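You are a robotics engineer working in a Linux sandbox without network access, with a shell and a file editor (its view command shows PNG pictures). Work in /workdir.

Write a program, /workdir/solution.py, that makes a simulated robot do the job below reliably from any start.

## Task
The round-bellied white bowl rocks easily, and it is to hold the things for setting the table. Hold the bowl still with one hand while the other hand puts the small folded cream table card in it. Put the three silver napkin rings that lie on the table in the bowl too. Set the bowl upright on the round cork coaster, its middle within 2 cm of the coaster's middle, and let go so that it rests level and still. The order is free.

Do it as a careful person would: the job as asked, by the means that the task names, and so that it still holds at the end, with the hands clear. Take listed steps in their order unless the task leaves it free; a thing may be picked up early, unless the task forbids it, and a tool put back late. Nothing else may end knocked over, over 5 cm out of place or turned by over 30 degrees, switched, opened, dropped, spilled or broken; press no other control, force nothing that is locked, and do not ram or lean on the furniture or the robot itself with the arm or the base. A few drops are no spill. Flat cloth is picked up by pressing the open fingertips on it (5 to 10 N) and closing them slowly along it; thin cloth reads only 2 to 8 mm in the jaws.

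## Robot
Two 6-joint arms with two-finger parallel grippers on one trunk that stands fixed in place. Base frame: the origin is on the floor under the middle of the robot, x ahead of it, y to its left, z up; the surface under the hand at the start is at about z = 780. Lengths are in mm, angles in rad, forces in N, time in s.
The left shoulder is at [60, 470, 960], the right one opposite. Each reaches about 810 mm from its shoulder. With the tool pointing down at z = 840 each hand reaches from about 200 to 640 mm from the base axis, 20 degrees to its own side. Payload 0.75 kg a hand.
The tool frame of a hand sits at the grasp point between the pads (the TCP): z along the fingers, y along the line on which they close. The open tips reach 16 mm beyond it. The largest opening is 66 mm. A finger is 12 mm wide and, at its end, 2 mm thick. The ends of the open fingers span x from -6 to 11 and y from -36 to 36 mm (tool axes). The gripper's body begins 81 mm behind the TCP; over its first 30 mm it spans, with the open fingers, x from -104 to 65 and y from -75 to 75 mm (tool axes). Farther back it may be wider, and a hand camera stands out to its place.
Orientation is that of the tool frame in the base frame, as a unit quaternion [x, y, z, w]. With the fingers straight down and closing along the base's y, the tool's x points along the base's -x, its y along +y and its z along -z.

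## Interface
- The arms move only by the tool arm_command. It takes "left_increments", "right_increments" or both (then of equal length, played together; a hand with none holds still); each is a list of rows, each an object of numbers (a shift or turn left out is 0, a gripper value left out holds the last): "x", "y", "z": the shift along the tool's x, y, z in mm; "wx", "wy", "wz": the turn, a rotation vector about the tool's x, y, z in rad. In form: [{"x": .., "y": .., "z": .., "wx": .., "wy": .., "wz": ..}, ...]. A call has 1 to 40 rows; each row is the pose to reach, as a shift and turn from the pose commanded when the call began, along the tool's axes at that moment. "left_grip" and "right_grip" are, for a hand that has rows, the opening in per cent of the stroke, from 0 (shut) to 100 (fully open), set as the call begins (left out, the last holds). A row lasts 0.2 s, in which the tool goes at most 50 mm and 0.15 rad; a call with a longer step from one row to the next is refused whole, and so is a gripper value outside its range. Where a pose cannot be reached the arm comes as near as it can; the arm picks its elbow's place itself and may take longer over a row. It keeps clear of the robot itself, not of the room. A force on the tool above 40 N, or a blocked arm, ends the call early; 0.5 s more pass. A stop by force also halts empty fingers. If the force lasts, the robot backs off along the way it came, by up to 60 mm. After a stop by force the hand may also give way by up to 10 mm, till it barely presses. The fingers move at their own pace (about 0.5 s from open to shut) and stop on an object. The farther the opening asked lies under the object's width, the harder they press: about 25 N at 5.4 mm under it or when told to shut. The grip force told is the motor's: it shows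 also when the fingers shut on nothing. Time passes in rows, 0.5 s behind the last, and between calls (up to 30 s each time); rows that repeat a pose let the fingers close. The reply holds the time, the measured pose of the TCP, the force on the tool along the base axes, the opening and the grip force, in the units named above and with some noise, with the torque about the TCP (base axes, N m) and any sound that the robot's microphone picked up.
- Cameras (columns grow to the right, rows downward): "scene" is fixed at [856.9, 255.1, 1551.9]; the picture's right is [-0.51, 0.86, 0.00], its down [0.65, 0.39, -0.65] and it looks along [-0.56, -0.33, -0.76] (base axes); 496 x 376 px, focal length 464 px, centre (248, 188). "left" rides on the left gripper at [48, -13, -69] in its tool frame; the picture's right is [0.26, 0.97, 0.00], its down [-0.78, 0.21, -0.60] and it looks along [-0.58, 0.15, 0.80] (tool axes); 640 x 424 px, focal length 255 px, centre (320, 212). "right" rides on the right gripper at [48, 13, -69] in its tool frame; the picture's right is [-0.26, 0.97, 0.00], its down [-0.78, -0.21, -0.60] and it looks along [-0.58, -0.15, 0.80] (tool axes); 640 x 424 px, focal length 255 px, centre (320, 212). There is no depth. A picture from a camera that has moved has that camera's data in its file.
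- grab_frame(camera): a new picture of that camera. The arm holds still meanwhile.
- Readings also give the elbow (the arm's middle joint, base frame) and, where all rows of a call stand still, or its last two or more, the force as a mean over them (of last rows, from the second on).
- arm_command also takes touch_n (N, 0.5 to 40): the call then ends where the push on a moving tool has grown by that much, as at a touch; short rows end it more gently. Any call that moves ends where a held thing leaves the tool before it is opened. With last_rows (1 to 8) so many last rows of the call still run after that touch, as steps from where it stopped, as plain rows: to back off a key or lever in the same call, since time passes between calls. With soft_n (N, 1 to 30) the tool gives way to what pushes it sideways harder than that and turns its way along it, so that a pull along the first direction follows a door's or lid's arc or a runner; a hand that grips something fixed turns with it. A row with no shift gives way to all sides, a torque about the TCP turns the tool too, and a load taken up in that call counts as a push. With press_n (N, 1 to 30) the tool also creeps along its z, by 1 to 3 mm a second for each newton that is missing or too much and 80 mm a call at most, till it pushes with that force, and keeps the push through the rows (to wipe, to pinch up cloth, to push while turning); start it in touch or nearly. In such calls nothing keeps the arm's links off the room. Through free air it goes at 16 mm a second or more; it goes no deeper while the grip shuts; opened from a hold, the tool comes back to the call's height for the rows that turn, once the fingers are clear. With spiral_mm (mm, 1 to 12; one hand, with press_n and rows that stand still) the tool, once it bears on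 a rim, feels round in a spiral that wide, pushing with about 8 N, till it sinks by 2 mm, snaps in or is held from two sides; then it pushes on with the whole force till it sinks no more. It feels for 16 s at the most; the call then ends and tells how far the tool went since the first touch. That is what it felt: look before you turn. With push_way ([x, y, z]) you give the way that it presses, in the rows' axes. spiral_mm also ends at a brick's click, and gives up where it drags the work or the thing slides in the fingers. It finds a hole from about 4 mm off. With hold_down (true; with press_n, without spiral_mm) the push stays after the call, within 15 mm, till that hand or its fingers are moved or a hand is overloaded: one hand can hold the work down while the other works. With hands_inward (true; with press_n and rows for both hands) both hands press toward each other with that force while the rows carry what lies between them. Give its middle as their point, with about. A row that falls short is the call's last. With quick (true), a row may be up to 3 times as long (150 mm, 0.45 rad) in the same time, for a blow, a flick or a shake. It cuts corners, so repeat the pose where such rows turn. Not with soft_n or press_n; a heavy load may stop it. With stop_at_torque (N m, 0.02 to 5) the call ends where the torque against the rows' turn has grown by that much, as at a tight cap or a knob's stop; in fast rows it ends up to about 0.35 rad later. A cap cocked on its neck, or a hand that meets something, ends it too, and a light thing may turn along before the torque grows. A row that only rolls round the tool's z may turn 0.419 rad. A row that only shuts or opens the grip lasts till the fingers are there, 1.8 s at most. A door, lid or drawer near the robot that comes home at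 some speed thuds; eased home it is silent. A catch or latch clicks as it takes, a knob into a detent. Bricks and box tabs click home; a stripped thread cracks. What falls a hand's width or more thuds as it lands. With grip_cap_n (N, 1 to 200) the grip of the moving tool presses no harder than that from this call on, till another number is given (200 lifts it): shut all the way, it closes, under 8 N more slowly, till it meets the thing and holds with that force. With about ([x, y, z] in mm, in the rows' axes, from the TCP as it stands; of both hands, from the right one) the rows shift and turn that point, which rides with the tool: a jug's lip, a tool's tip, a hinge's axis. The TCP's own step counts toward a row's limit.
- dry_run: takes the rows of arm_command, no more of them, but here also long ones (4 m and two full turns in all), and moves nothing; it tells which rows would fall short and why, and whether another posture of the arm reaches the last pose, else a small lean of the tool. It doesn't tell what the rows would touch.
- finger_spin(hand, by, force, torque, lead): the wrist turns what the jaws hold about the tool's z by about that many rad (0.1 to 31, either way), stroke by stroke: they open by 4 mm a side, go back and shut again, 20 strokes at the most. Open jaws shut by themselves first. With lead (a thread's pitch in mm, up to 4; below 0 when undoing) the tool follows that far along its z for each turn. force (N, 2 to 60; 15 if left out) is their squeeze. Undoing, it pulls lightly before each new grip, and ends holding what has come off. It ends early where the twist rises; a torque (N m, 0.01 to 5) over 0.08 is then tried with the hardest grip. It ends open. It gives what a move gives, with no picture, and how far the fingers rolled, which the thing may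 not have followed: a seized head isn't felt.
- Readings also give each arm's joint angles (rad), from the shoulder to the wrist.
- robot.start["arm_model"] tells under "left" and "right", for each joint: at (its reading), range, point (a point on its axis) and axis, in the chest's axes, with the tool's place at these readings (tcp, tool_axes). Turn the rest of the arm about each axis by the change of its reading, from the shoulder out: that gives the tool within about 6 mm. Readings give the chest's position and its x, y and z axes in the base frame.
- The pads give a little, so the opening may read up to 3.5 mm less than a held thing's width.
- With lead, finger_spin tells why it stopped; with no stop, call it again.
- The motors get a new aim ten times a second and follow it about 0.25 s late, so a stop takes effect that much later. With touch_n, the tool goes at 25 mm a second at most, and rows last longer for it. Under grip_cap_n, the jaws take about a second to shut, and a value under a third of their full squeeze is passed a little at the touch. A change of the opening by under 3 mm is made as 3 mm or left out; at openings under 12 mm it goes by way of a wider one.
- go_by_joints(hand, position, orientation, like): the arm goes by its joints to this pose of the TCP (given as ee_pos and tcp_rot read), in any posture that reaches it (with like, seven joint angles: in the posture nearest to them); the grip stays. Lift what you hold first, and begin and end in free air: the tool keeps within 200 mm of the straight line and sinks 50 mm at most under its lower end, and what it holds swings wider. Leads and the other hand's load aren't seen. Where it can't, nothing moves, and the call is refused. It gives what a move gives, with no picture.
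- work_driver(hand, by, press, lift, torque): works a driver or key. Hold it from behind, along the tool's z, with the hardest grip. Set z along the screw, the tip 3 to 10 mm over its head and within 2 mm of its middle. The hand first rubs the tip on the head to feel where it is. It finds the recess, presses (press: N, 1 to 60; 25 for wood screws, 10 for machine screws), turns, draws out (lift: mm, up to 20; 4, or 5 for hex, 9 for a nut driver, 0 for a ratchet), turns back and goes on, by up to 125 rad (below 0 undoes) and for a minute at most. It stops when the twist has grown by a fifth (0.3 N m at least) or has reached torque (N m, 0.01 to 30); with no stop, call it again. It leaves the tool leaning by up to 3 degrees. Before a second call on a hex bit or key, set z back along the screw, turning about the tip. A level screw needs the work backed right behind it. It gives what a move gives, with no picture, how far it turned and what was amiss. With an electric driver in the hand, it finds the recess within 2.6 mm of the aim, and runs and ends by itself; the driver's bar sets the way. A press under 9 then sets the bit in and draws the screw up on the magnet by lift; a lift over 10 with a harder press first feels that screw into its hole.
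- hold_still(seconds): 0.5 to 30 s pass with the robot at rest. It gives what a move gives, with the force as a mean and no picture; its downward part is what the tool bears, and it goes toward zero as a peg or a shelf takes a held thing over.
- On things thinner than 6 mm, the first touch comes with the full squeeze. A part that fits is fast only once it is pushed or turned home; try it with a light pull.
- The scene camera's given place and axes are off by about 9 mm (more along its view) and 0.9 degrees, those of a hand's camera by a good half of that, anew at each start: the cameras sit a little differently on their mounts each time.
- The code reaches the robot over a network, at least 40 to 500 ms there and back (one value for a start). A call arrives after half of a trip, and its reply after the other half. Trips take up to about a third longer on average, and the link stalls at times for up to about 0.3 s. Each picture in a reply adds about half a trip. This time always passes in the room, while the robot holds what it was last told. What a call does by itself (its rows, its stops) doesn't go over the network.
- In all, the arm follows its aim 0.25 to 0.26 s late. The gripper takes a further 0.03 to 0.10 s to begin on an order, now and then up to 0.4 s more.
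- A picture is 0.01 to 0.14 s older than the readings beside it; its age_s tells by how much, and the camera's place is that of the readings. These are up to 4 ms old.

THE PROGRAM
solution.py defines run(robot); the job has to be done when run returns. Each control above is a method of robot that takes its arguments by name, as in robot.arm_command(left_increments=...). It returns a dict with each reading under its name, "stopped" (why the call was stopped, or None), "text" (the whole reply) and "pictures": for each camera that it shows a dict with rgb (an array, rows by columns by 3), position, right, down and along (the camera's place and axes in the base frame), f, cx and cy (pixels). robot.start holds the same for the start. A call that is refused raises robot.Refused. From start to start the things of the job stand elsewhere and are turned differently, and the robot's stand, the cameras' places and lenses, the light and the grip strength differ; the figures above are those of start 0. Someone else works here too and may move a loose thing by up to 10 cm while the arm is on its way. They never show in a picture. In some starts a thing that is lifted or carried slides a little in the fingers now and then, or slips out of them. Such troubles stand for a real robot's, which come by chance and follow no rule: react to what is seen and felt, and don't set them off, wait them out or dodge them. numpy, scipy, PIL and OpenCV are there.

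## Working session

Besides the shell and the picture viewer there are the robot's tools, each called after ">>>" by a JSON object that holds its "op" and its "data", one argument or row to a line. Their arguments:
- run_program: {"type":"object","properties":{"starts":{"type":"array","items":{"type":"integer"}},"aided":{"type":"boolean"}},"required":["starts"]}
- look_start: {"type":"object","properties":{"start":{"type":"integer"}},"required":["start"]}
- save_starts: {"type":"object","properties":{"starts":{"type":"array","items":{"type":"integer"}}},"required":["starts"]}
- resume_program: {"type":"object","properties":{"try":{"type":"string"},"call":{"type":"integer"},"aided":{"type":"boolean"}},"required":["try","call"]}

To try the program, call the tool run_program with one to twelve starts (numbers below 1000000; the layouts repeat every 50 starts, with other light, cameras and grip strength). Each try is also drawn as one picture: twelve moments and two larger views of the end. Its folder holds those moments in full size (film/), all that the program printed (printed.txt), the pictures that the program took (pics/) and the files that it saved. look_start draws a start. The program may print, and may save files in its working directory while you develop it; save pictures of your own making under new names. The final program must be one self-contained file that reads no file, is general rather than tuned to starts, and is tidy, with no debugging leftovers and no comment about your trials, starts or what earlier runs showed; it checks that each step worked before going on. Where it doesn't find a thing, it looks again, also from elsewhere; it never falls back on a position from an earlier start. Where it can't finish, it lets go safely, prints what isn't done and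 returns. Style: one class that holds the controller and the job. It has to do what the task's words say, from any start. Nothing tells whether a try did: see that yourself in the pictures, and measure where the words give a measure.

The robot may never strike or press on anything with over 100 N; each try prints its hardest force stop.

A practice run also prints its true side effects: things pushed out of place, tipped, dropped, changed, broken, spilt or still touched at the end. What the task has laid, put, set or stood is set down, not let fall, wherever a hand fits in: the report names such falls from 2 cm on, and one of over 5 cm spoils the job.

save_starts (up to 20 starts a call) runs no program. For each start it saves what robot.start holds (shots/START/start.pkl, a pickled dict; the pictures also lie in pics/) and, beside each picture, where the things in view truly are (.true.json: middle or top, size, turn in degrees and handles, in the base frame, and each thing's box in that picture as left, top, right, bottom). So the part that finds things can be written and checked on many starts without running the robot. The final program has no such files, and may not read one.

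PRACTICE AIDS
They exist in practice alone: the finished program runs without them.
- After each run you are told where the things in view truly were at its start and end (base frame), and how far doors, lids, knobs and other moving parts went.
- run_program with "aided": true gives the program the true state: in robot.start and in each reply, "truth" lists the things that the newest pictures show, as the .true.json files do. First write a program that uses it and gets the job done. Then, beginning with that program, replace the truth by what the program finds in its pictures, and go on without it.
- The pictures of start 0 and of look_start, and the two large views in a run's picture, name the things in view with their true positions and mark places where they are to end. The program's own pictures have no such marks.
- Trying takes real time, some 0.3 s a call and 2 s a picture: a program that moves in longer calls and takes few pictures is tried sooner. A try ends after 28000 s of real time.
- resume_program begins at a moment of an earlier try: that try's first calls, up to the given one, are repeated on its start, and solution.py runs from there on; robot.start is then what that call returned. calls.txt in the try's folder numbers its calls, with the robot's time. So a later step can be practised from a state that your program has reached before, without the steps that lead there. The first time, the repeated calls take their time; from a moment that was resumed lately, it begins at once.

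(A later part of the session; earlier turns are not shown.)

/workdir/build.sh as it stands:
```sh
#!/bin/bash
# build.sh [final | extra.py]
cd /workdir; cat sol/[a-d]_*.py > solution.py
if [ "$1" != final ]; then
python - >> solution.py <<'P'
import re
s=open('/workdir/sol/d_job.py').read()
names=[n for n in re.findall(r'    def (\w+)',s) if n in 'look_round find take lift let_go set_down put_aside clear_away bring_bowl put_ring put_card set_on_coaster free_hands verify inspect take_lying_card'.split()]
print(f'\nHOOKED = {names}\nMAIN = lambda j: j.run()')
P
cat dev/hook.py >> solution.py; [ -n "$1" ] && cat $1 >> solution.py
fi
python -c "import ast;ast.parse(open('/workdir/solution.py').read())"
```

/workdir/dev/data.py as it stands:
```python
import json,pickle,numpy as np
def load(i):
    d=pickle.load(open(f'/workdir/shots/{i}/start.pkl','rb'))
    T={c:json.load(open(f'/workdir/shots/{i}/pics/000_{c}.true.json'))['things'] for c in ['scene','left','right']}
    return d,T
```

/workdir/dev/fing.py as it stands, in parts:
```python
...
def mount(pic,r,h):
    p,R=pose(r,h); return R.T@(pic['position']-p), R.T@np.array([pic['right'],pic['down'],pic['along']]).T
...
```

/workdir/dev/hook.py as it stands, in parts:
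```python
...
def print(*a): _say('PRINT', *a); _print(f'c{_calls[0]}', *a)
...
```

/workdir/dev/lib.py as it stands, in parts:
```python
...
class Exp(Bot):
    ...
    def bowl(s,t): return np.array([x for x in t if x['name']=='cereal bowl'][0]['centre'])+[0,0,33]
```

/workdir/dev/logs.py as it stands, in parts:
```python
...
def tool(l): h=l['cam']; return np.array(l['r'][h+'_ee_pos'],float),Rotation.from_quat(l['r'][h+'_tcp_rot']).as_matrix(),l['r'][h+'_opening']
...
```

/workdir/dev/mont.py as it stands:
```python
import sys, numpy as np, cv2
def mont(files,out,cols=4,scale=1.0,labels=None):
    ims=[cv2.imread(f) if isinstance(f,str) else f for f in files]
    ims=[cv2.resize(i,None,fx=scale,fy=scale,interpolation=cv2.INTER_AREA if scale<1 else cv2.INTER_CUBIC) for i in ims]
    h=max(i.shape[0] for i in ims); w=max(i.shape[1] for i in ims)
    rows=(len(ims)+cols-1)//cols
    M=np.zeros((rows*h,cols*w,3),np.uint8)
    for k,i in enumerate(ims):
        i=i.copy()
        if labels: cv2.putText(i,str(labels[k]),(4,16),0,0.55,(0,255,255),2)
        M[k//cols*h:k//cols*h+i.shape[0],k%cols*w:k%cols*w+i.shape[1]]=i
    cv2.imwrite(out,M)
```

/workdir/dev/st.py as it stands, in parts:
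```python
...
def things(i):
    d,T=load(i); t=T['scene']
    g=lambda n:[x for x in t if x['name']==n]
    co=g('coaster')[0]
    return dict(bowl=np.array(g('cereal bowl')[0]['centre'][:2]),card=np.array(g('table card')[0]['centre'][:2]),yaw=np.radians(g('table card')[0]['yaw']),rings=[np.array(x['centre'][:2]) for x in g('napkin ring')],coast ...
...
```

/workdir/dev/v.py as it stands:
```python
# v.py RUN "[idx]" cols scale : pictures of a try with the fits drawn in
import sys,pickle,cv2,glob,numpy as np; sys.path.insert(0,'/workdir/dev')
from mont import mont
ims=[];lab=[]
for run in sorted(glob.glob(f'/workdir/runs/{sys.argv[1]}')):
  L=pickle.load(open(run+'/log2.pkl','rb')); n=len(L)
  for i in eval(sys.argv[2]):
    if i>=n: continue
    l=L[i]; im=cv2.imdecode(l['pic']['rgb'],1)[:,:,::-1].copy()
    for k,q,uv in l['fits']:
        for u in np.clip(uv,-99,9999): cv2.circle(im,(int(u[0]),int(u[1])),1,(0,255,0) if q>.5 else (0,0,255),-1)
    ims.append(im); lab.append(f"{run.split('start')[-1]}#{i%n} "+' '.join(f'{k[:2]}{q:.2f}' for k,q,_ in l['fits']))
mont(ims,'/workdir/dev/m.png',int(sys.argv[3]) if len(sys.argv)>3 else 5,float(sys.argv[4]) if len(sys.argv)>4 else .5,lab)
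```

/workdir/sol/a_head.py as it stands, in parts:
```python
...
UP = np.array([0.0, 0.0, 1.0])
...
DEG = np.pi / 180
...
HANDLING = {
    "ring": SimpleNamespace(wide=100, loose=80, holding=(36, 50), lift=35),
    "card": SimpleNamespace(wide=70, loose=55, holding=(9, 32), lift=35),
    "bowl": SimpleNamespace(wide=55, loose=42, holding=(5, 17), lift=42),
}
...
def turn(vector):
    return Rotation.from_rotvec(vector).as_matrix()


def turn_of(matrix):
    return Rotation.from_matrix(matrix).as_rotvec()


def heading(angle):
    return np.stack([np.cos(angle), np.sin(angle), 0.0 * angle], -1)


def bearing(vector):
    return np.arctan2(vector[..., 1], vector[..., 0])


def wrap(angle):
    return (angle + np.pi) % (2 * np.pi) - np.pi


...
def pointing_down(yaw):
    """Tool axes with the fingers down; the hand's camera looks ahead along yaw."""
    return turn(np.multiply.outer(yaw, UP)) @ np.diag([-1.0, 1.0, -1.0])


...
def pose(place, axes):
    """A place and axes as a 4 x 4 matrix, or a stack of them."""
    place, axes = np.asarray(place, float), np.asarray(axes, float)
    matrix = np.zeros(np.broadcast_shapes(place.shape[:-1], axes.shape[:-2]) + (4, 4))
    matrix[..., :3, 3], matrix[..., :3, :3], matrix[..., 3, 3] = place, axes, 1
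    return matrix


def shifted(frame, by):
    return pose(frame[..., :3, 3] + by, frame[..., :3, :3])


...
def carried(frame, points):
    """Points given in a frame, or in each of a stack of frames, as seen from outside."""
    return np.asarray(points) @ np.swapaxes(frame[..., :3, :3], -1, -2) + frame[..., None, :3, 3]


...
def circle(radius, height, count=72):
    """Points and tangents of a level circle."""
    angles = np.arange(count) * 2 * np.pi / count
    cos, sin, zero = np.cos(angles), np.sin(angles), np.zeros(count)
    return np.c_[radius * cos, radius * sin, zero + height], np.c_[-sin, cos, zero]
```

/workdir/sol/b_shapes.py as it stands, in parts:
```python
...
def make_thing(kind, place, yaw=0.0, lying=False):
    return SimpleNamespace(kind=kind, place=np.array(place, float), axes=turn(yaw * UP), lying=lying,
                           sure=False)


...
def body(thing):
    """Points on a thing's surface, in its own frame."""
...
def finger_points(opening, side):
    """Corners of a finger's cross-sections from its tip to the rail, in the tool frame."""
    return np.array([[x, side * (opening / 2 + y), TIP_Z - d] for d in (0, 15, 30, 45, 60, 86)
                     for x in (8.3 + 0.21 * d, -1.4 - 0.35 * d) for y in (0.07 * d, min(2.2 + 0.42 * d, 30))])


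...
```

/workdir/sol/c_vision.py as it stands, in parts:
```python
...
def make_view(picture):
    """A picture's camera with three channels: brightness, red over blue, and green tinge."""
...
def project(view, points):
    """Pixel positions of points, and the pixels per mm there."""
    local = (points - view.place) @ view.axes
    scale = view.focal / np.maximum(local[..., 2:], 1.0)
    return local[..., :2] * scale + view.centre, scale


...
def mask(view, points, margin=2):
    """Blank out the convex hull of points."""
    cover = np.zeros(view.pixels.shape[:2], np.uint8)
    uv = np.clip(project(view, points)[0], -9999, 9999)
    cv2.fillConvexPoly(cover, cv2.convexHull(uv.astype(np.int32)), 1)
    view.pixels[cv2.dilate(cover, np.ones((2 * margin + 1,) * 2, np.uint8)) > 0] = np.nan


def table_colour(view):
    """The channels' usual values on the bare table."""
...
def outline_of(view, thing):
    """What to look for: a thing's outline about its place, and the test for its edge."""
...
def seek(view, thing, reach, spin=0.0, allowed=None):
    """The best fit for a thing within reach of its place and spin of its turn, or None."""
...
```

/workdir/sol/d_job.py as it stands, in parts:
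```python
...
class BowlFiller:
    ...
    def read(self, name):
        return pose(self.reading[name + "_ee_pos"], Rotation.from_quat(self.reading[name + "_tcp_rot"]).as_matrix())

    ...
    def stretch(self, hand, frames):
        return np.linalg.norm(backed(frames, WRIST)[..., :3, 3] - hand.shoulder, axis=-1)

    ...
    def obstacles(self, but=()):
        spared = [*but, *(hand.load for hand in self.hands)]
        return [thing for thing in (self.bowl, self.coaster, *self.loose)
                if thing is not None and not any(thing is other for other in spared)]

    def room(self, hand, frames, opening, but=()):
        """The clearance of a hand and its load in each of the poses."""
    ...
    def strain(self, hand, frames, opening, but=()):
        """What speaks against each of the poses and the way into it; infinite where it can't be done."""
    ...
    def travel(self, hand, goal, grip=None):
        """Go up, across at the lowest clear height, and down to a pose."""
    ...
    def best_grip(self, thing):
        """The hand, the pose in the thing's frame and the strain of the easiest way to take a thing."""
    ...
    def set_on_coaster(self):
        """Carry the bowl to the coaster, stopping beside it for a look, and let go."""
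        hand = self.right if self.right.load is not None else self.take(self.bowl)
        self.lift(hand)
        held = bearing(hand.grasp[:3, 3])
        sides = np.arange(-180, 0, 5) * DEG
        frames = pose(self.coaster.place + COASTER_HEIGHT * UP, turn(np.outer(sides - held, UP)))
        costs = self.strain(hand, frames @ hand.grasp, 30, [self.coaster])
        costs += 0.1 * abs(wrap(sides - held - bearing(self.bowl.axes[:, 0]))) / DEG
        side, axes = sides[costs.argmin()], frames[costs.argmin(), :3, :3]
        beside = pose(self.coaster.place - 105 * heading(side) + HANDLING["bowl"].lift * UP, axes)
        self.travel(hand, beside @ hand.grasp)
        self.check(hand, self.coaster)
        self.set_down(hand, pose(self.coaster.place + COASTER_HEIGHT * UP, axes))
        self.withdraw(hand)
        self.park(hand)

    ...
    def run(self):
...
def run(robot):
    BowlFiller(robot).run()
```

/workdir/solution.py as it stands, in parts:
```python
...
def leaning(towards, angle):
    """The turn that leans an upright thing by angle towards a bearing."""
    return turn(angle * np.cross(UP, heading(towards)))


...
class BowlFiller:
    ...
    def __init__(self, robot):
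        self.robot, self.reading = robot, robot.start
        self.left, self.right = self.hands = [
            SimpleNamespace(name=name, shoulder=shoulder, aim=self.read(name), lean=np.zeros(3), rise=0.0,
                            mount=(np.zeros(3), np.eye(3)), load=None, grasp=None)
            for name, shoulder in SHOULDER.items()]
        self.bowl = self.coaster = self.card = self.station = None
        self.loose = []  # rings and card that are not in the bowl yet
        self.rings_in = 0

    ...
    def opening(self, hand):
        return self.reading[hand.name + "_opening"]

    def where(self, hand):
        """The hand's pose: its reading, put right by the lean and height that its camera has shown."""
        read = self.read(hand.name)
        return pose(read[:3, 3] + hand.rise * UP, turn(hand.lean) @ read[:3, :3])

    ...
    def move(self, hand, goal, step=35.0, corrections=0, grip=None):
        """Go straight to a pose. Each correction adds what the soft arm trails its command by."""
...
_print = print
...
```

```bash
cd /workdir; cat > dev/mock.py <<'E'
import glob,sys,time; sys.path.insert(0,'/workdir/dev')
exec(''.join(open(f).read() for f in sorted(glob.glob('/workdir/sol/[a-d]_*.py'))))
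from st import things
from data import load
np.set_printoptions(precision=0,suppress=True,linewidth=200)
class Mock:
    class Refused(Exception): pass
    def __init__(s):
        s.p={'left':pose([268,110,1090],pointing_down(0.)),'right':pose([268,-110,1100],pointing_down(0.))}; s.o={'left':66,'right':66}; s.start=s.rd(); s.calls=0; s.rows=0; s.minroom=(99,''); s.maxs=0
    def rd(s):
        r=dict(stopped=None,text='')
        for h,p in s.p.items(): r[h+'_ee_pos']=p[:3,3]; r[h+'_tcp_rot']=Rotation.from_matrix(p[:3,:3]).as_quat(); r[h+'_opening']=s.o[h]
        return r
    def arm_command(s,**k):
        h='left' if 'left_increments' in k else 'right'; p0=s.p[h]; s.calls+=1; j=s.job; H=getattr(j,h); F=[]
        for r in k[h+'_increments']:
            p=p0@pose([r['x'],r['y'],r['z']],turn([r['wx'],r['wy'],r['wz']])); d=np.linalg.inv(s.p[h])@p
            assert np.linalg.norm(d[:3,3])<50 and np.linalg.norm(turn_of(d[:3,:3]))<.15; s.p[h]=p; s.rows+=1; F.append(p)
        F=np.array(F); s.maxs=max(s.maxs,j.stretch(H,F).max())
        if h+'_grip' in k: s.o[h]=k[h+'_grip']*.66 if k[h+'_grip'] else {'ring':44,'card':20,'bowl':10}[j.target.kind]
        but=[j.target]+[j.bowl]*(j.op in('put_ring','put_card'))+[j.coaster]*(j.op=='set_on_coaster')
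        s.minroom=min(s.minroom,(round(j.room(H,F,s.o[h],but).min()),j.op))
        return s.rd()
class J(BowlFiller):
    target=None; op=''
    def calibrate(s,h): return True
    def survey(s):
        t=s.t; m=lambda k,p,y=0.:make_thing(k,[*p,780],y)
        s.bowl=m('bowl',t['bowl']); s.coaster=m('coaster',t['coaster']); s.card=m('card',t['card'],t['yaw']); s.loose=[m('ring',r) for r in t['rings']]+[s.card]
        for x in s.obstacles(): x.sure=True
    def check(s,*a,**k): pass
    def verify(s): return True
    def take(s,t):
        s.target=t; h,g,c=s.best_grip(t); s.ops.append(f'{t.kind[0]}{h.name[0].upper()}{c:.0f}'); return super().take(t)
for n in('clear_away','bring_bowl','put_ring','put_card','set_on_coaster','put_aside'):
    def w(n=n):
        f=getattr(BowlFiller,n)
        def g(s,*a):
            s.op=n
            if n=='put_aside': s.ops[-1]+='>'
            return f(s,*a)
        setattr(J,n,g)
    w()
if __name__=='__main__':
  for i in eval(sys.argv[1]):
    r=Mock(); j=J(r); r.job=j; j.t=things(i); j.ops=[]; t0=time.time(); j.run()
    print(i,j.station[:2],' '.join(j.ops),'|',r.calls,r.minroom,round(r.maxs),f'{time.time()-t0:.0f}s')
E
python dev/mock.py "range(40)"
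```

```text
0 [340. -30.] cL40> bR3 rL0 rL7 rL7 bR2 cL0 | 92 (0, 'set_on_coaster') 591 1s
1 [340. -40.] bR3 rL0 rL2 rL0 bR2 cL5 | 84 (0, 'set_on_coaster') 590 1s
2 [340. -30.] bR1 rL0 rL1 rL1 bR2 cL9 | 80 (0, 'set_on_coaster') 588 1s
3 [320. -40.] bR1 rL1 rL10> rL1 rR28> rR2 bR2 cL4 | 102 (0, 'set_on_coaster') 588 1s
4 [340. -30.] bR2 rL0 rL0 rL20> rL2 bR2 cL8 | 95 (-105, 'set_on_coaster') 588 1s
5 [330. -70.] bR0 rL0 rL11> rL1 rR16> rR0 bR2 cL3 | 103 (0, 'set_on_coaster') 589 1s
6 [340. -30.] cL5> bR0 rL0 rL1 rR5 bR2 cL0 | 96 (-9, 'set_on_coaster') 588 1s
7 [340. -30.] cL9> bR0 rL0 rL1 rL18> rL1 bR2 cL0 | 103 (0, 'set_on_coaster') 588 1s
8 [320. -70.] bR1 rL0 rR12> rR2 rL19> rL2 bR2 cL3 | 104 (0, 'set_on_coaster') 574 1s
9 [340. -30.] cL7> bR0 rL0 rL14 rL14> rL2 bR2 cL0 | 103 (0, 'set_on_coaster') 588 1s
10 [340. -30.] bR3 rL4 rL10 rL40> rL2 bR2 cL5 | 90 (0, 'set_on_coaster') 588 1s
11 [330. -70.] bR0 rL0 rL0 rR16> rR0 bR2 cL7 | 92 (0, 'set_on_coaster') 589 1s
12 [340. -30.] cL9> bR0 rL1 rL3 rR7 bR2 cL5 | 92 (0, 'set_on_coaster') 588 1s
13 [350. -40.] rL2> bR1 rL0 rL1 rL5 bR2 cL13 | 92 (0, 'set_on_coaster') 594 1s
14 [340. -30.] cL12> bR0 rL0 rL1 rL10 bR2 cL5 | 91 (0, 'set_on_coaster') 588 1s
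15 [330. -30.] cL8> bR0 rL0 rR5 rL9 bR2 cL0 | 94 (0, 'set_on_coaster') 574 1s
16 [340. -30.] bR0 rL0 rL0 rL36> rL1 bR2 cL4 | 90 (0, 'set_on_coaster') 588 1s
17 [340. -50.] bR0 rL0 rL0 rL2 bR2 cL9 | 80 (0, 'set_on_coaster') 591 1s
18 [330. -50.] bR0 rL0 rL1 rL13> rL1 bR2 cL6 | 91 (0, 'set_on_coaster') 593 1s
19 [340. -30.] bR0 rL0 rL3 rL13> rL0 bR2 cL9 | 91 (0, 'set_on_coaster') 588 1s
20 [350. -50.] bR0 rL0 rL0 rL1 bR1 cL6 | 79 (0, 'set_on_coaster') 588 1s
21 [330. -60.] bR0 rL1 rL3 rL17> rL0 bR2 cL3 | 91 (0, 'set_on_coaster') 595 1s
22 [340. -30.] bR0 rL0 rL0 rL2 bR2 cL5 | 83 (-13, 'set_on_coaster') 588 1s
23 [340. -30.] bR0 rL0 rL0 rL16> rL1 bR2 cL6 | 90 (0, 'set_on_coaster') 588 1s
24 [340. -30.] cL3> bR2 rL4 rL5 rL25> rL1 bR2 cL0 | 103 (0, 'set_on_coaster') 590 1s
25 [340. -30.] cL6> bR3 rL0 rL8> rL1 rR18> rR2 bR2 cL0 | 116 (0, 'set_on_coaster') 588 1s
26 [330. -50.] bR0 rL0 rL2 rL16> rL0 bR2 cL1 | 90 (0, 'set_on_coaster') 593 1s
27 [340. -40.] bR0 rL0 rL3 rL18> rL1 bR2 cL3 | 91 (0, 'set_on_coaster') 590 1s
28 [340. -30.] bR4 rL0 rL17> rL0 rL18> rL2 bR2 cL1 | 108 (0, 'set_on_coaster') 588 1s
29 [340. -30.] cL3> rR7> bR3 rL0 rL0 rR1 bR2 cL0 | 105 (0, 'set_on_coaster') 588 2s
30 [340. -30.] bR2 rL0 rL10> rL2 rL21> rL2 bR2 cL3 | 102 (0, 'set_on_coaster') 589 1s
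31 [324.   1.] rL0 rL0 rL1 bR2 cL9 | 68 (0, 'set_on_coaster') 572 1s
32 [340. -30.] bR3 rL0 rL3 rL9> rL2 bR2 cL5 | 90 (0, 'set_on_coaster') 588 1s
33 [340. -30.] cL0> rR6> bR4 rR0 rL0 rL4 bR2 cL0 | 103 (0, 'set_on_coaster') 588 1s
34 [340. -30.] cL3> bR0 rL3 rL10> rL0 rL18> rL1 bR2 cL5 | 113 (0, 'set_on_coaster') 588 1s
35 [340. -30.] cL2> bR0 rL0 rL5 rL12> rL1 bR2 cL0 | 107 (0, 'set_on_coaster') 588 1s
36 [340. -30.] cL45> bR0 rL0 rL4 rL6 bR2 cL0 | 92 (0, 'set_on_coaster') 588 1s
37 [320. -60.] cL14> bR1 rL1 rL9> rL2 rL14 bR2 cL7 | 105 (0, 'set_on_coaster') 591 1s
38 [340. -30.] bR0 rL10 rL10> rL2 rL13> rL0 bR2 cL4 | 104 (-19, 'set_on_coaster') 589 1s
39 [340. -60.] bR0 rL1 rL10 rL12> rL0 bR2 cL5 | 91 (0, 'set_on_coaster') 594 1s
```

```bash
cd /workdir; python - <<'E'
s=open('sol/d_job.py').read()
s=s.replace('''        costs = self.strain(hand, frames @ hand.grasp, 30, [self.coaster])
        costs += 0.1 * abs(wrap(sides - held - bearing(self.bowl.axes[:, 0]))) / DEG
        side, axes = sides[costs.argmin()], frames[costs.argmin(), :3, :3]
        beside = pose(self.coaster.place - 105 * heading(side) + HANDLING["bowl"].lift * UP, axes)
        self.travel(hand, beside @ hand.grasp)
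''','''        beside = shifted(frames, HANDLING["bowl"].lift * UP - 105 * heading(sides))
        costs = sum(self.strain(hand, each @ hand.grasp, 30, [self.coaster]) for each in (frames, beside))
        best = np.argmin(costs + 0.15 * abs(wrap(sides - held - bearing(self.bowl.axes[:, 0]))) / DEG)
        axes = frames[best, :3, :3]
        self.travel(hand, beside[best] @ hand.grasp)
''')
open('sol/d_job.py','w').write(s)
E
python dev/mock.py "[4,6,22,38]"; ./build.sh
```

```text
4 [340. -30.] bR2 rL0 rL0 rL20> rL2 bR2 cL8 | 95 (-105, 'set_on_coaster') 588 1s
6 [340. -30.] cL5> bR0 rL0 rL1 rR5 bR2 cL0 | 92 (0, 'set_on_coaster') 588 1s
22 [340. -30.] bR0 rL0 rL0 rL2 bR2 cL5 | 79 (0, 'set_on_coaster') 588 1s
38 [340. -30.] bR0 rL10 rL10> rL2 rL13> rL0 bR2 cL4 | 104 (-19, 'set_on_coaster') 589 1s
```

>>> {"op": "run_program", "data": {
  "starts": [0,1],
  "aided": true
}}

```text
start 0: the program ran to its end; ended at 635 s after 389 calls; force stops 0; side effects: bowl is still touched; tent card is still touched; picture: runs/018_start0/film.png
truly, at the start (base frame, mm): cereal bowl middle [498.0, -91.0, 814.0], turned 91.0 degrees; table card middle [304.0, 31.0, 808.0], turned 145.0 degrees; bowl top [498.0, -91.0, 788.0], turned 91.0 degrees; napkin ring middle [541.0, 108.0, 794.0], turned -109.0 degrees; napkin ring middle [277.0, 144.0, 794.0], turned 110.0 degrees; napkin ring middle [441.0, 264.0, 794.0], turned -17.0 degrees; coaster top [451.0, -318.0, 786.0], turned -117.0 degrees; coaster middle [451.0, -318.0, 783.0], turned -117.0 degrees
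truly, at the end (base frame, mm): cereal bowl middle [358.0, -18.0, 814.0], turned 124.0 degrees; table card middle [327.0, 32.0, 923.0], turned 124.0 degrees; bowl top [358.0, -18.0, 788.0], turned 124.0 degrees; napkin ring middle [392.0, -28.0, 821.0], turned -78.0 degrees; napkin ring middle [355.0, 4.0, 814.0], turned 27.0 degrees; napkin ring middle [347.0, -24.0, 802.0], turned 48.0 degrees; coaster top [451.0, -318.0, 786.0], turned -117.0 degrees; coaster middle [451.0, -318.0, 783.0], turned -117.0 degrees; short tan coverless book middle [742.0, -66.0, 853.0], turned 0.0 degrees; short pale coverless book middle [743.0, -99.0, 854.0], turned 0.0 degrees; tall coverless book middle [743.0, -128.0, 864.0], turned 0.0 degrees; glue-stained coverless book middle [741.0, -160.0, 860.0], turned 0.0 degrees; thin coverless book middle [743.0, -189.0, 865.0], turned 0.0 degrees; dark carved bookend middle [739.0, 74.0, 878.0], turned -180.0 degrees; brown carved bookend middle [746.0, -323.0, 878.0], turned 0.0 degrees
c108 the bowl is not where it was
c133 the bowl is not where it was
c178 the left hand stopped: stopped in row 8 (left hand): the held thing left the tool; the commanded pose is now the measured one
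c225 the bowl is not where it was
c258 the bowl is not where it was
c292 the bowl is not where it was
c340 the bowl is not where it was
c389 the bowl is not where it was

start 1: the program ran to its end; ended at 128 s after 83 calls; force stops 0; side effects: none; picture: runs/018_start1/film.png
truly, at the start (base frame, mm): cereal bowl middle [518.0, -103.0, 814.0], turned -125.0 degrees; table card middle [351.0, 98.0, 808.0], turned -166.0 degrees; bowl top [518.0, -103.0, 788.0], turned -125.0 degrees; napkin ring middle [451.0, 77.0, 794.0], turned 135.0 degrees; napkin ring middle [455.0, 279.0, 794.0], turned -114.0 degrees; napkin ring middle [459.0, 208.0, 794.0], turned -85.0 degrees; coaster top [530.0, -354.0, 786.0], turned 175.0 degrees
truly, at the end (base frame, mm): cereal bowl middle [518.0, -103.0, 814.0], turned -125.0 degrees; table card middle [351.0, 98.0, 808.0], turned -166.0 degrees; bowl top [518.0, -103.0, 788.0], turned -125.0 degrees; napkin ring middle [451.0, 77.0, 794.0], turned 135.0 degrees; napkin ring middle [455.0, 279.0, 794.0], turned -114.0 degrees; napkin ring middle [459.0, 208.0, 794.0], turned -85.0 degrees; coaster top [530.0, -354.0, 786.0], turned 175.0 degrees; coaster middle [530.0, -354.0, 783.0], turned 175.0 degrees; thin coverless book middle [793.0, -139.0, 865.0], turned 0.0 degrees; glue-stained coverless book middle [791.0, -110.0, 860.0], turned 0.0 degrees; brown carved bookend middle [796.0, -273.0, 878.0], turned 0.0 degrees; tall coverless book middle [793.0, -78.0, 864.0], turned 0.0 degrees; short pale coverless book middle [793.0, -49.0, 854.0], turned 0.0 degrees; short tan coverless book middle [792.0, -16.0, 853.0], turned 0.0 degrees; dark carved bookend middle [789.0, 124.0, 878.0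], turned -180.0 degrees; medium white pumpkin middle [695.0, 415.0, 833.0], turned -172.0 degrees
truly, parts that move: lighter gas slider slides from 0 (shut) to 12 (open) mm: 0 at the start, 0 to 0 on the way, 0 at the end; lighter trigger slides from 0 (shut) to 9 (open) mm: -0 at the start, -0 to -0 on the way, -0 at the end
c20 the bowl is not where it was
c29 the bowl is not where it was
c38 the bowl is not where it was
c47 the bowl is not where it was
c56 the bowl is not where it was
c65 the bowl is not where it was
c74 the bowl is not where it was
c83 the bowl is not where it was
```

```bash
cd /workdir; grep -v cmd runs/018_start1/trace.txt | head -30 | cut -c1-150; echo; grep -v cmd runs/018_start0/trace.txt | head -120 | cut -c1-150
```

```text
   0.0 c  2 find bowl[525. -84.]
   0.0 c  2 look_round bowl[525. -84.]
   7.3 c  5     seek #2 bowl 135 q1.01 s0.97 [ 522. -122.  779.] d [ -3. -38.  -1.] tilt [4. 1.] 0.4s
   7.3 c  5     seek #2 ring 45 q0.87 s0.54 [458.  70. 783.] d [  0. -32.   3.] tilt [-0. -0.] 0.0s
   7.3 c  5 find coaster[ 541. -340.]
   7.3 c  5 look_round coaster[ 541. -340.]
  10.4 c  7     seek #3 coaster 135 q0.94 s1.00 [ 522. -357.  780.] d [-19. -17.   0.] tilt [-0. -1.] 0.3s
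  10.4 c  7 find ring[465. 238.]
  10.4 c  7 look_round ring[465. 238.]
  15.7 c 10     seek #4 ring 135 q0.79 s1.00 [448. 213. 775.] d [-17. -24.  -5.] tilt [ 0. -0.] 0.4s
  15.7 c 10     seek #4 ring 45 q0.72 s1.00 [441. 285. 778.] d [-19. -28.  -2.] tilt [-0. -0.] 0.1s
  15.7 c 10     seek #4 ring 45 q0.72 s0.65 [450.  83. 785.] d [ -7. -19.   5.] tilt [ 0. -0.] 0.0s
  15.7 c 10     seek #4 card 45 q0.85 s0.75 [347.  96. 790.] d [ -6. -28.  10.] tilt [ 1. -4.] 0.5s
  15.7 c 10 find ring[458. 102.]
  15.7 c 10 look_round ring[458. 102.]
  18.7 c 12     seek #5 ring 135 q0.84 s1.00 [445.  88. 781.] d [-13. -14.   1.] tilt [-0. -0.] 0.3s
  18.7 c 12     seek #5 card 45 q0.84 s0.54 [342. 104. 790.] d [-11. -20.  10.] tilt [-0. -4.] 0.8s
  18.7 c 12 find card[353. 124.]
  18.7 c 12 look_round card[353. 124.]
  21.6 c 14     seek #6 card 135 q0.67 s1.00 [346. 111. 787.] d [ -7. -13.   7.] tilt [ 1. -1.] 1.2s
  21.6 c 14 bring_bowl
  21.6 c 14 take bowl[ 518. -108.]
  29.6 c 18     seek #7 bowl 24 q1.00 s0.46 [ 514. -106.  780.] d [-4.  2. -0.] tilt [ 1. -1.] 0.0s
  31.7 c 20     seek #8 bowl 24 q0.90 s0.36 [ 517. -104.  779.] d [ 0.  0. -1.] tilt [-0.  0.] 0.0s
  31.7 c 20 PRINT the bowl is not where it was
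  31.7 c 20 free_hands
  36.1 c 22 find bowl[ 516. -105.]
  36.1 c 22 look_round bowl[ 516. -105.]
  38.6 c 24     seek #9 bowl 135 q1.01 s0.97 [ 525. -108.  782.] d [ 9. -4.  2.] tilt [0. 2.] 0.6s
  38.6 c 24 bring_bowl

   0.0 c  2 find bowl[ 477. -112.]
   0.0 c  2 look_round bowl[ 477. -112.]
   7.1 c  5     seek #2 bowl 135 q1.00 s0.85 [488. -77. 785.] d [11. 35.  5.] tilt [-3. -0.] 0.6s
   7.1 c  5 find coaster[ 429. -340.]
   7.1 c  5 look_round coaster[ 429. -340.]
  10.1 c  7     seek #3 coaster 135 q1.02 s0.94 [ 448. -314.  778.] d [19. 26. -2.] tilt [ 1. -0.] 0.4s
  10.1 c  7 find ring[520.  88.]
  10.1 c  7 look_round ring[520.  88.]
  15.5 c 10     seek #4 ring 135 q0.90 s1.00 [552. 111. 788.] d [32. 23.  8.] tilt [-0.  0.] 0.5s
  15.5 c 10     seek #4 ring 45 q0.00 s0.29 [449. 217. 780.] d [ 29. -28.   0.] tilt [0. 0.] 0.1s
  15.5 c 10 find ring[420. 245.]
  15.5 c 10 look_round ring[420. 245.]
  18.1 c 12     seek #5 ring 135 q0.81 s1.00 [453. 271. 780.] d [33. 26. -0.] tilt [-0. -0.] 0.5s
  18.1 c 12 find ring[255. 122.]
  18.1 c 12 look_round ring[255. 122.]
  20.9 c 14     seek #6 ring 135 q0.86 s1.00 [295. 140. 777.] d [40. 18. -3.] tilt [0. 0.] 0.4s
  20.9 c 14     seek #6 card 45 q0.67 s1.00 [316.  27. 777.] d [35. 19. -3.] tilt [2. 4.] 0.3s
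  20.9 c 14 clear_away card[299.  34.]
  20.9 c 14 take card[299.  34.]
  25.0 c 17     seek #7 card 24 q0.77 s1.00 [290.  23. 789.] d [ -9. -11.   9.] tilt [-0.  1.] 0.1s
  27.0 c 19     seek #8 card 24 q0.67 s1.00 [287.  21. 782.] d [-2. -1.  2.] tilt [-0. -1.] 0.1s
  32.7 c 21 lift left
  34.4 c 22 put_aside left
  34.4 c 22 set_down left
  39.8 c 25 let_go left
  43.9 c 27 bring_bowl
  43.9 c 27 take bowl[489. -89.]
  50.2 c 31     seek #9 bowl 24 q1.00 s0.51 [495. -90. 783.] d [ 6. -1.  3.] tilt [-0.  3.] 0.0s
  52.1 c 33     seek #10 bowl 24 q1.00 s0.47 [491. -91. 780.] d [ 2. -0.  0.] tilt [0. 0.] 0.0s
  55.9 c 35 lift right
  57.8 c 36 set_down right
  64.0 c 40 let_go right
  68.1 c 42 put_ring ring[453. 271.]
  68.1 c 42 take ring[453. 271.]
  74.6 c 46     seek #11 ring 24 q0.94 s1.00 [439. 270. 774.] d [-14.  -1.  -6.] tilt [-0. -0.] 0.0s
  76.5 c 48     seek #12 ring 24 q0.81 s1.00 [440. 262. 781.] d [-0. -7.  1.] tilt [-0. -0.] 0.0s
  81.3 c 51 lift left
  89.1 c 56     seek #13 bowl 24 q1.01 s0.58 [350. -34. 783.] d [10. -4.  3.] tilt [-2.  2.] 0.0s
  91.0 c 58     seek #14 bowl 24 q0.89 s0.54 [344. -40. 781.] d [-0. -1.  1.] tilt [0. 0.] 0.0s
  93.7 c 59 let_go left
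  98.0 c 61 put_ring ring[295. 140.]
  98.0 c 61 take ring[295. 140.]
 103.2 c 64     seek #15 ring 24 q0.98 s1.00 [276. 137. 778.] d [-19.  -3.  -2.] tilt [ 0. -0.] 0.0s
 105.2 c 66     seek #16 ring 24 q0.88 s1.00 [275. 135. 780.] d [-1. -2. -0.] tilt [ 0. -0.] 0.0s
 108.9 c 68 lift left
 115.9 c 73     seek #17 bowl 24 q0.98 s0.64 [343. -36. 781.] d [-1.  4.  1.] tilt [ 1. -1.] 0.0s
 117.8 c 75     seek #18 bowl 24 q0.92 s0.65 [344. -35. 779.] d [-2. -1. -1.] tilt [-0.  0.] 0.0s
 119.7 c 76 let_go left
 124.0 c 78 put_ring ring[551. 110.]
 124.0 c 78 take ring[551. 110.]
 128.2 c 81     seek #19 ring 24 q0.99 s1.00 [535. 102. 777.] d [-17.  -8.  -3.] tilt [-1. -0.] 0.0s
 130.1 c 83     seek #20 ring 24 q0.97 s1.00 [536.  99. 782.] d [ 1. -2.  2.] tilt [-1.  0.] 0.0s
 133.9 c 85 lift left
 135.5 c 86 put_aside left
 135.5 c 86 set_down left
 141.1 c 90 let_go left
 145.0 c 92 put_ring ring[515. 160.]
 145.0 c 92 take ring[515. 160.]
 150.1 c 97     seek #21 ring 24 q0.92 s1.00 [522. 167. 780.] d [7. 7. 0.] tilt [ 0. -0.] 0.0s
 152.0 c 99     seek #22 ring 24 q0.91 s1.00 [522. 167. 780.] d [-1. -0. -0.] tilt [ 0. -0.] 0.0s
 155.7 c101 lift left
 162.9 c106     seek #23 bowl 24 q0.93 s0.39 [349. -39. 781.] d [ 5. -4.  1.] tilt [1. 1.] 0.0s
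 164.9 c108     seek #24 bowl 24 q0.70 s0.29 [346. -37. 780.] d [-1.  0. -0.] tilt [1. 0.] 0.0s
 164.9 c108 PRINT the bowl is not where it was
 164.9 c108 free_hands
 164.9 c108 put_aside left
 164.9 c108 set_down left
 174.2 c113 let_go left
 178.3 c115 find bowl[347. -37.]
 178.3 c115 look_round bowl[347. -37.]
 184.4 c118     seek #25 bowl 135 q1.01 s0.88 [327. -28. 779.] d [-20.   9.  -1.] tilt [-0. -3.] 0.6s
 184.4 c118 put_ring ring[290.  85.]
 184.4 c118 take ring[290.  85.]
 192.4 c122     seek #26 ring 24 q0.96 s1.00 [294.  85. 779.] d [ 4. -0. -1.] tilt [-0. -0.] 0.0s
 194.3 c124     seek #27 ring 24 q0.94 s1.00 [292.  86. 779.] d [-2.  1. -1.] tilt [0. 0.] 0.0s
 198.1 c126 lift left
 205.3 c131     seek #28 bowl 24 q0.92 s0.38 [348. -38. 782.] d [ 8. -9.  2.] tilt [1. 1.] 0.0s
 207.2 c133     seek #29 bowl 24 q0.65 s0.28 [345. -36. 780.] d [-1.  0. -0.] tilt [0. 0.] 0.0s
 207.2 c133 PRINT the bowl is not where it was
 207.2 c133 free_hands
 207.2 c133 put_aside left
 207.2 c133 set_down left
 216.6 c138 let_go left
 220.7 c140 find bowl[346. -36.]
 220.7 c140 look_round bowl[346. -36.]
 226.8 c143     seek #30 bowl 135 q1.01 s0.89 [340. -27. 781.] d [-6.  9.  1.] tilt [-0. -0.] 0.6s
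 226.8 c143 put_ring ring[290.  85.]
 226.8 c143 take ring[290.  85.]
 235.0 c147     seek #31 ring 24 q0.97 s1.00 [293.  84. 778.] d [ 3. -1. -2.] tilt [-0. -0.] 0.0s
 236.9 c149     seek #32 ring 24 q0.98 s1.00 [292.  84. 780.] d [-1. -0. -0.] tilt [0. 0.] 0.0s
 240.7 c151 lift left
 247.9 c156     seek #33 bowl 24 q0.86 s0.36 [346. -36. 782.] d [ 6. -7.  2.] tilt [-0.  0.] 0.0s
 249.8 c158     seek #34 bowl 24 q0.74 s0.31 [346. -36. 780.] d [-1.  0. -0.] tilt [0. 0.] 0.0s
 251.7 c159 let_go left
 256.4 c161 put_card
 256.4 c161 take bowl[345. -36.]
 264.1 c165     seek #35 bowl 24 q1.03 s0.49 [345. -31. 780.] d [-0.  5.  0.] tilt [-1.  2.] 0.0s
 266.1 c167     seek #36 bowl 24 q1.03 s0.44 [342. -30. 779.] d [ 2.  2. -1.] tilt [0. 0.] 0.0s
 269.8 c169 take card[410. 100.]
 273.7 c172     seek #37 card 24 q0.81 s1.00 [416.  92. 783.] d [ 6. -8.  3.] tilt [-1.  2.] 0.1s
 275.6 c174     seek #38 card 24 q0.76 s1.00 [414.  90. 780.] d [ 2. -1. -0.] tilt [ 0. -1.] 0.1s
 281.1 c176 lift left
 285.5 c178 PRINT the left hand stopped: stopped in row 8 (left hand): the held thing left the tool; the commanded pose is now the measured one
 285.5 c178 free_hands
 289.6 c180 set_down right
 297.4 c186 let_go right
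 301.7 c188 find card[312.  73.]
 301.7 c188 look_round card[312.  73.]
 306.7 c191     seek #39 card 135 q0.80 s1.00 [350.  74. 783.] d [38.  0.  3.] tilt [1. 0.] 0.4s
 306.7 c191 clear_away card[348.  78.]
 306.7 c191 take card[348.  78.]
 310.4 c194     seek #40 card 24 q0.84 s1.00 [340.  70. 781.] d [-9. -8.  1.] tilt [-0. -1.] 0.1s
 312.4 c196     seek #41 card 24 q0.79 s1.00 [339.  68. 779.] d [-2. -1. -1.] tilt [ 0. -0.] 0.1s
 317.9 c198 lift left
 319.5 c199 put_aside left
 319.5 c199 set_down left
 327.2 c204 let_go left
 331.3 c206 put_card
 331.3 c206 take bowl[342. -29.]
 337.6 c210     seek #42 bowl 24 q1.00 s0.49 [339. -32. 780.] d [-3. -3.  0.] tilt [ 0. -0.] 0.0s
```

```bash
cd /workdir; sed -n '/c169 take/,/c178 free/p' runs/018_start0/trace.txt | cut -c1-170; sed -n '/c206 put_card/,/c225 free/p' runs/018_start0/trace.txt | cut -c1-170; python dev/v.py 018_start0 "[13,14,17,18,23,24,35,36,37,38,39,46,47,48]" 5 .55
```

```text
 269.8 c169 take card[410. 100.]
 269.8 c170       cmd l 10 [366. 146. 934.] o 46.1 F [-5.  8.  2.]
 272.5 c171       cmd l 3 [374. 136. 902.] o 46.1 F [-9. 10.  3.]
 273.7 c172     seek #37 card 24 q0.81 s1.00 [416.  92. 783.] d [ 6. -8.  3.] tilt [-1.  2.] 0.1s
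 273.7 c173       cmd l 5 [394. 113. 862.] o 46.1 F [-7.  8.  3.]
 275.6 c174     seek #38 card 24 q0.76 s1.00 [414.  90. 780.] d [ 2. -1. -0.] tilt [ 0. -1.] 0.1s
 275.6 c175       cmd l 5 [402. 106. 825.] o 46.1 F [-10.   8.   4.]
 277.6 c176       cmd l 5 [404. 105. 826.] o 21.8 F [-8.  8.  3.]
 281.1 c176 lift left
 281.1 c177       cmd l 5 [400. 109. 846.] o 21.8 F [ -0.  -0. -10.]
 282.8 c178       cmd l 13 [321.  99. 900.] o 0.0 F [ 2. -2.  1.] stopped in row 8 (left hand): the held thing left the tool; the commanded pose is now the measured one
 285.5 c178 PRINT the left hand stopped: stopped in row 8 (left hand): the held thing left the tool; the commanded pose is now the measured one
 285.5 c178 free_hands
 331.3 c206 put_card
 331.3 c206 take bowl[342. -29.]
 331.3 c207       cmd l 9 [ 286.  421. 1000.] o 36.0 F [  3.  -2. -10.]
 333.7 c208       cmd r 11 [ 396. -114.  962.] o 35.7 F [-14. -13.  -3.]
 336.6 c209       cmd r 2 [ 394. -102.  933.] o 35.7 F [2. 1. 6.]
 337.6 c210     seek #42 bowl 24 q1.00 s0.49 [339. -32. 780.] d [-3. -3.  0.] tilt [ 0. -0.] 0.0s
 337.6 c211       cmd r 5 [ 379. -101.  875.] o 35.7 F [2. 1. 5.]
 339.6 c212     seek #43 bowl 24 q1.00 s0.42 [340. -29. 780.] d [ 1.  2. -0.] tilt [0. 0.] 0.0s
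 339.6 c213       cmd r 5 [377. -90. 843.] o 35.7 F [-0. -1.  5.]
 341.5 c214       cmd r 5 [376. -90. 841.] o 9.9 F [-4. -5.  5.]
 343.7 c214 take card[350. 130.]
 343.7 c215       cmd l 9 [310. 180. 938.] o 45.8 F [-6. 10.  0.]
 346.2 c216       cmd l 3 [321. 166. 907.] o 45.8 F [ 1. -1.  7.]
 347.4 c217     seek #44 card 24 q0.85 s1.00 [354. 132. 779.] d [ 4.  2. -1.] tilt [-0.  1.] 0.1s
 347.4 c218       cmd l 5 [329. 158. 858.] o 45.8 F [-7.  9.  4.]
 349.4 c219     seek #45 card 24 q0.79 s1.00 [351. 129. 779.] d [-1. -3. -1.] tilt [ 0. -0.] 0.1s
 349.4 c220       cmd l 5 [338. 144. 827.] o 45.8 F [-6.  9.  5.]
 351.3 c221       cmd l 5 [339. 142. 828.] o 19.7 F [-7.  9.  1.]
 355.1 c221 lift left
 355.1 c222       cmd l 5 [336. 145. 854.] o 20.0 F [  0.  -1. -11.]
 356.8 c223       cmd l 13 [268. 102. 946.] o 20.0 F [-11.   7.   1.]
 360.0 c224       cmd l 6 [297.  50. 919.] o 20.0 F [-8. 10.  2.]
 361.9 c225     seek #46 bowl 24 q0.56 s0.22 [323. -25. 765.] d [-17.   4. -15.] tilt [ 0. -1.] 0.0s
 361.9 c225 PRINT the bowl is not where it was
 361.9 c225 free_hands
```

View /workdir/dev/m.png

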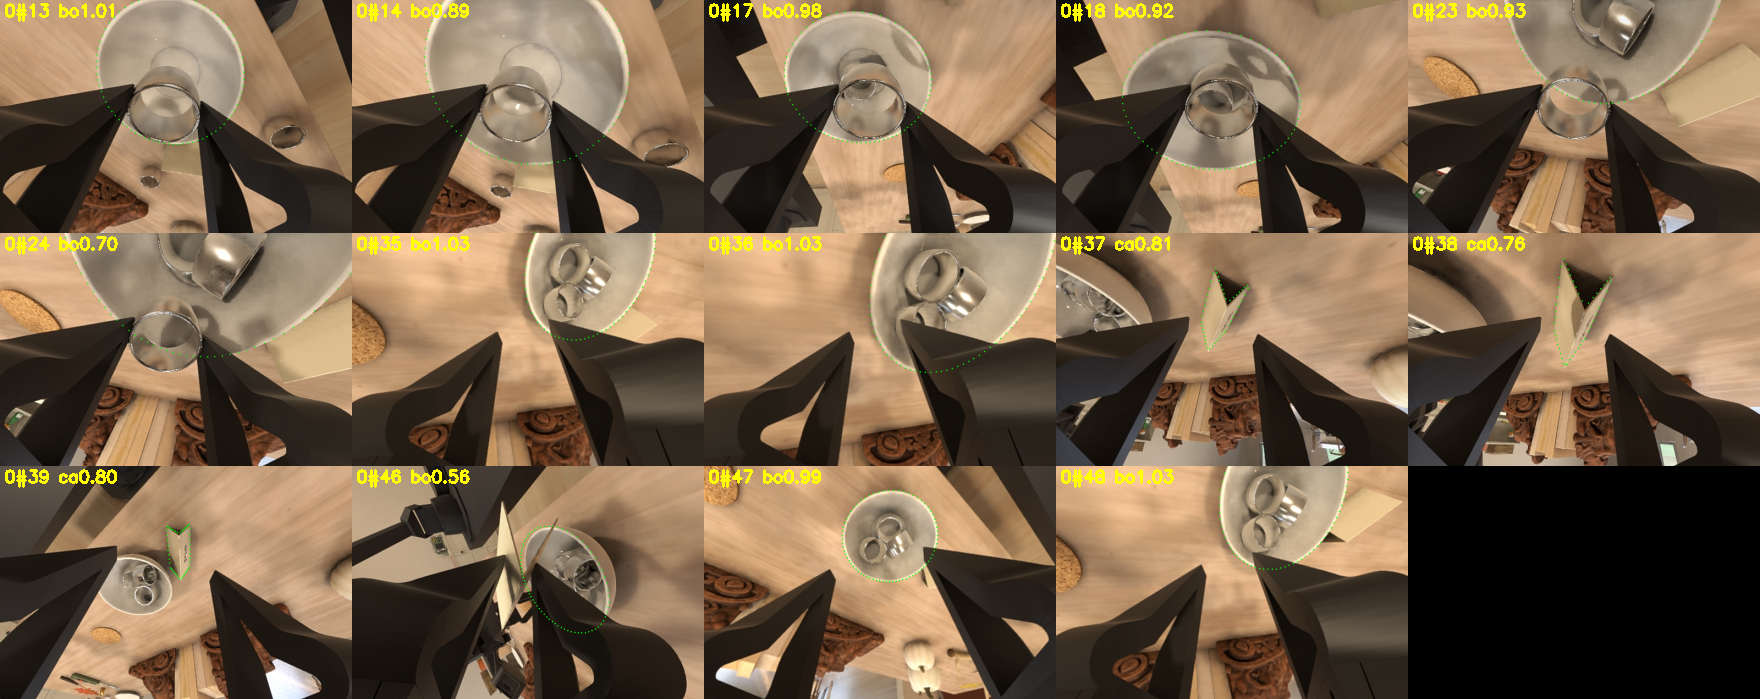

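```bash
cd /workdir; cat > dev/x1.py <<'E'

def MAIN(j):
    h=j.left; j.reading=j.robot.hold_still(seconds=.5); h.aim=j.read('left'); p=j.where(h); out=[]
    def go(tag,g):
        try: j.move(h,g,25)
        except RuntimeError as e: out.append(str(e)[22:45])
        out.append(f"{tag} t{j.reading['clock']:.0f} o{j.opening(h)}")
    go('up',shifted(p,20*UP)); j.reading=j.robot.hold_still(seconds=6); out.append(f'held o{j.opening(h)}')
    R=leaning(.5,50*DEG)@p[:3,:3]
    go('up',shifted(p,60*UP)); go('roll',pose(p[:3,3]+60*UP,R)); go('side',pose(p[:3,3]+[-80,40,60],R)); go('back',shifted(p,20*UP)); go('side',shifted(p,[-80,80,20])); go('back',shifted(p,20*UP))
    _print(*out,sep=' | ')
E
./build.sh dev/x1.py; sed -i 's/aim=self.read(name)/aim=None/' solution.py
```

```text
(no output)
```

>>> {"op": "resume_program", "data": {
  "try": "018_start0",
  "call": 177,
  "aided": true
}}

```text
start 0: the program ran to its end; ended at 303 s after 9 calls; force stops 0; side effects: bowl is still touched; tent card is still touched; picture: runs/019_start0/film.png
truly, at the start (base frame, mm): cereal bowl middle [498.0, -91.0, 814.0], turned 91.0 degrees; table card middle [304.0, 31.0, 808.0], turned 145.0 degrees; bowl top [498.0, -91.0, 788.0], turned 91.0 degrees; napkin ring middle [541.0, 108.0, 794.0], turned -109.0 degrees; napkin ring middle [277.0, 144.0, 794.0], turned 110.0 degrees; napkin ring middle [441.0, 264.0, 794.0], turned -17.0 degrees; coaster top [451.0, -318.0, 786.0], turned -117.0 degrees; coaster middle [451.0, -318.0, 783.0], turned -117.0 degrees
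truly, at the end (base frame, mm): cereal bowl middle [345.0, -28.0, 814.0], turned 124.0 degrees; table card middle [424.0, 99.0, 869.0], turned 135.0 degrees; bowl top [345.0, -28.0, 788.0], turned 124.0 degrees; napkin ring middle [379.0, -38.0, 822.0], turned -79.0 degrees; napkin ring middle [343.0, -7.0, 814.0], turned 28.0 degrees; napkin ring middle [334.0, -36.0, 802.0], turned 48.0 degrees; coaster top [451.0, -318.0, 786.0], turned -117.0 degrees; coaster middle [451.0, -318.0, 783.0], turned -117.0 degrees; dark carved bookend middle [739.0, 74.0, 878.0], turned -180.0 degrees; medium white pumpkin middle [645.0, 365.0, 833.0], turned -172.0 degrees; short tan coverless book middle [742.0, -66.0, 853.0], turned 0.0 degrees; short pale coverless book middle [743.0, -99.0, 854.0], turned 0.0 degrees; tall coverless book middle [743.0, -128.0, 864.0], turned 0.0 degrees; glue-stained coverless book middle [741.0, -160.0, 860.0], turned 0.0 degrees; thin coverless book middle [743.0, -189.0, 865.0], turned 0.0 degrees; brown carved bookend middle [746.0, -323.0, 878.0], turned 0.0 degrees
up t285 o21.8 | held o21.8 | up t293 o21.8 | roll t295 o21.8 | side t297 o21.8 | back t299 o21.8 | side t301 o21.8 | back t303 o21.8
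```

```bash
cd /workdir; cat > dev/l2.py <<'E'
exec(open('/workdir/dev/logs.py').read())
def load2(run):
    L=pickle.load(open(f'/workdir/runs/{run}/log2.pkl','rb'))
    for l in L: l['pic']['rgb']=cv2.imdecode(l['pic']['rgb'],1)
    return L
def view2(l,load=True):
    h=l['hands'][l['cam']]; p,R,o=tool(l); T=pose(p+h.rise*UP,turn(h.lean)@R); v=make_view(l['pic'])
    v.place,v.axes=v.place+v.axes@h.mount[0]+h.rise*UP,v.axes@h.mount[1]; v.place,v.axes=T[:3,3]+turn(h.lean)@(v.place-T[:3,3]),turn(h.lean)@v.axes
    for s in(-1,1): mask(v,carried(T,finger_points(o,s)))
    v.table=table_colour(v)
    if load and h.load is not None: mask(v,carried(T@np.linalg.inv(h.grasp),body(h.load)),4)
    return v,T,h
def tr(l,name): return [np.array(t['centre']) for t in l['truth'] if t['name']==name and 'centre' in t]
E
cat > dev/t5.py <<'E'
exec(open('/workdir/dev/l2.py').read())
L=load2('018_start0'); ims=[]
for i,l in enumerate(L):
    if l['cam']=='left' and l['hands']['left'].load is not None and l['hands']['left'].load.kind=='card':
        v,T,h=view2(l); c=carried(T@np.linalg.inv(h.grasp),[27.5*UP])[0]; b=tr(l,'cereal bowl')[0]-34*UP; ct=tr(l,'table card')[0]
        t=make_thing('bowl',b); f=seek(v,t,24); w=np.cross(f.axes[:,2],UP); rel=turn(w)@(c-f.place)
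        print(i,'card est',c,'true',ct,'rel true',ct-b,'rel est',rel,'q',round(f.quality,2),round(f.seen,2),w/DEG,h.lean/DEG)
        im=l['pic']['rgb'][:,:,::-1].copy(); k=np.isnan(v.pixels[...,0]); im[k]=im[k]//2+[60,0,0]
        for u in project(v,f.place+outline_of(v,t)[0][0]@f.turn.T)[0]: cv2.circle(im,(int(u[0]),int(u[1])),1,(0,255,0),-1)
        ims.append(im[:300,180:560])
mont(ims[:3],'dev/m.png',3,1.5)
E
python dev/t5.py
```

```text
46 card est [293.8  28.2 904.3] true [312.  24. 924.] rel true [-34.  51. 144.] rel est [-31.1  52.4 138.9] q 0.56 0.22 [ 0.2 -0.8  0. ] [-0.5  5.3  0. ]
52 card est [300.   29.8 903. ] true [318.  27. 923.] rel true [-32.  52. 143.] rel est [-28.5  51.8 137.1] q 0.52 0.22 [ 0.2 -0.2  0. ] [-0.5  5.2  0. ]
58 card est [304.3  32.3 902.7] true [322.  29. 922.] rel true [-31.  52. 142.] rel est [-26.7  51.8 136.5] q 0.49 0.21 [ 0.2 -0.2  0. ] [-0.5  5.3  0. ]
66 card est [304.1  34.1 903.8] true [322.  31. 924.] rel true [-32.  51. 144.] rel est [-28.6  49.6 136.6] q 0.56 0.22 [ 0.3  0.  -0. ] [-0.3  5.2  0. ]
74 card est [308.3  35.6 903.4] true [327.  32. 923.] rel true [-31.  50. 143.] rel est [-28.1  50.6 137.8] q 0.52 0.21 [ 0.3 -0.1  0. ] [-0.5  5.2  0. ]
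```

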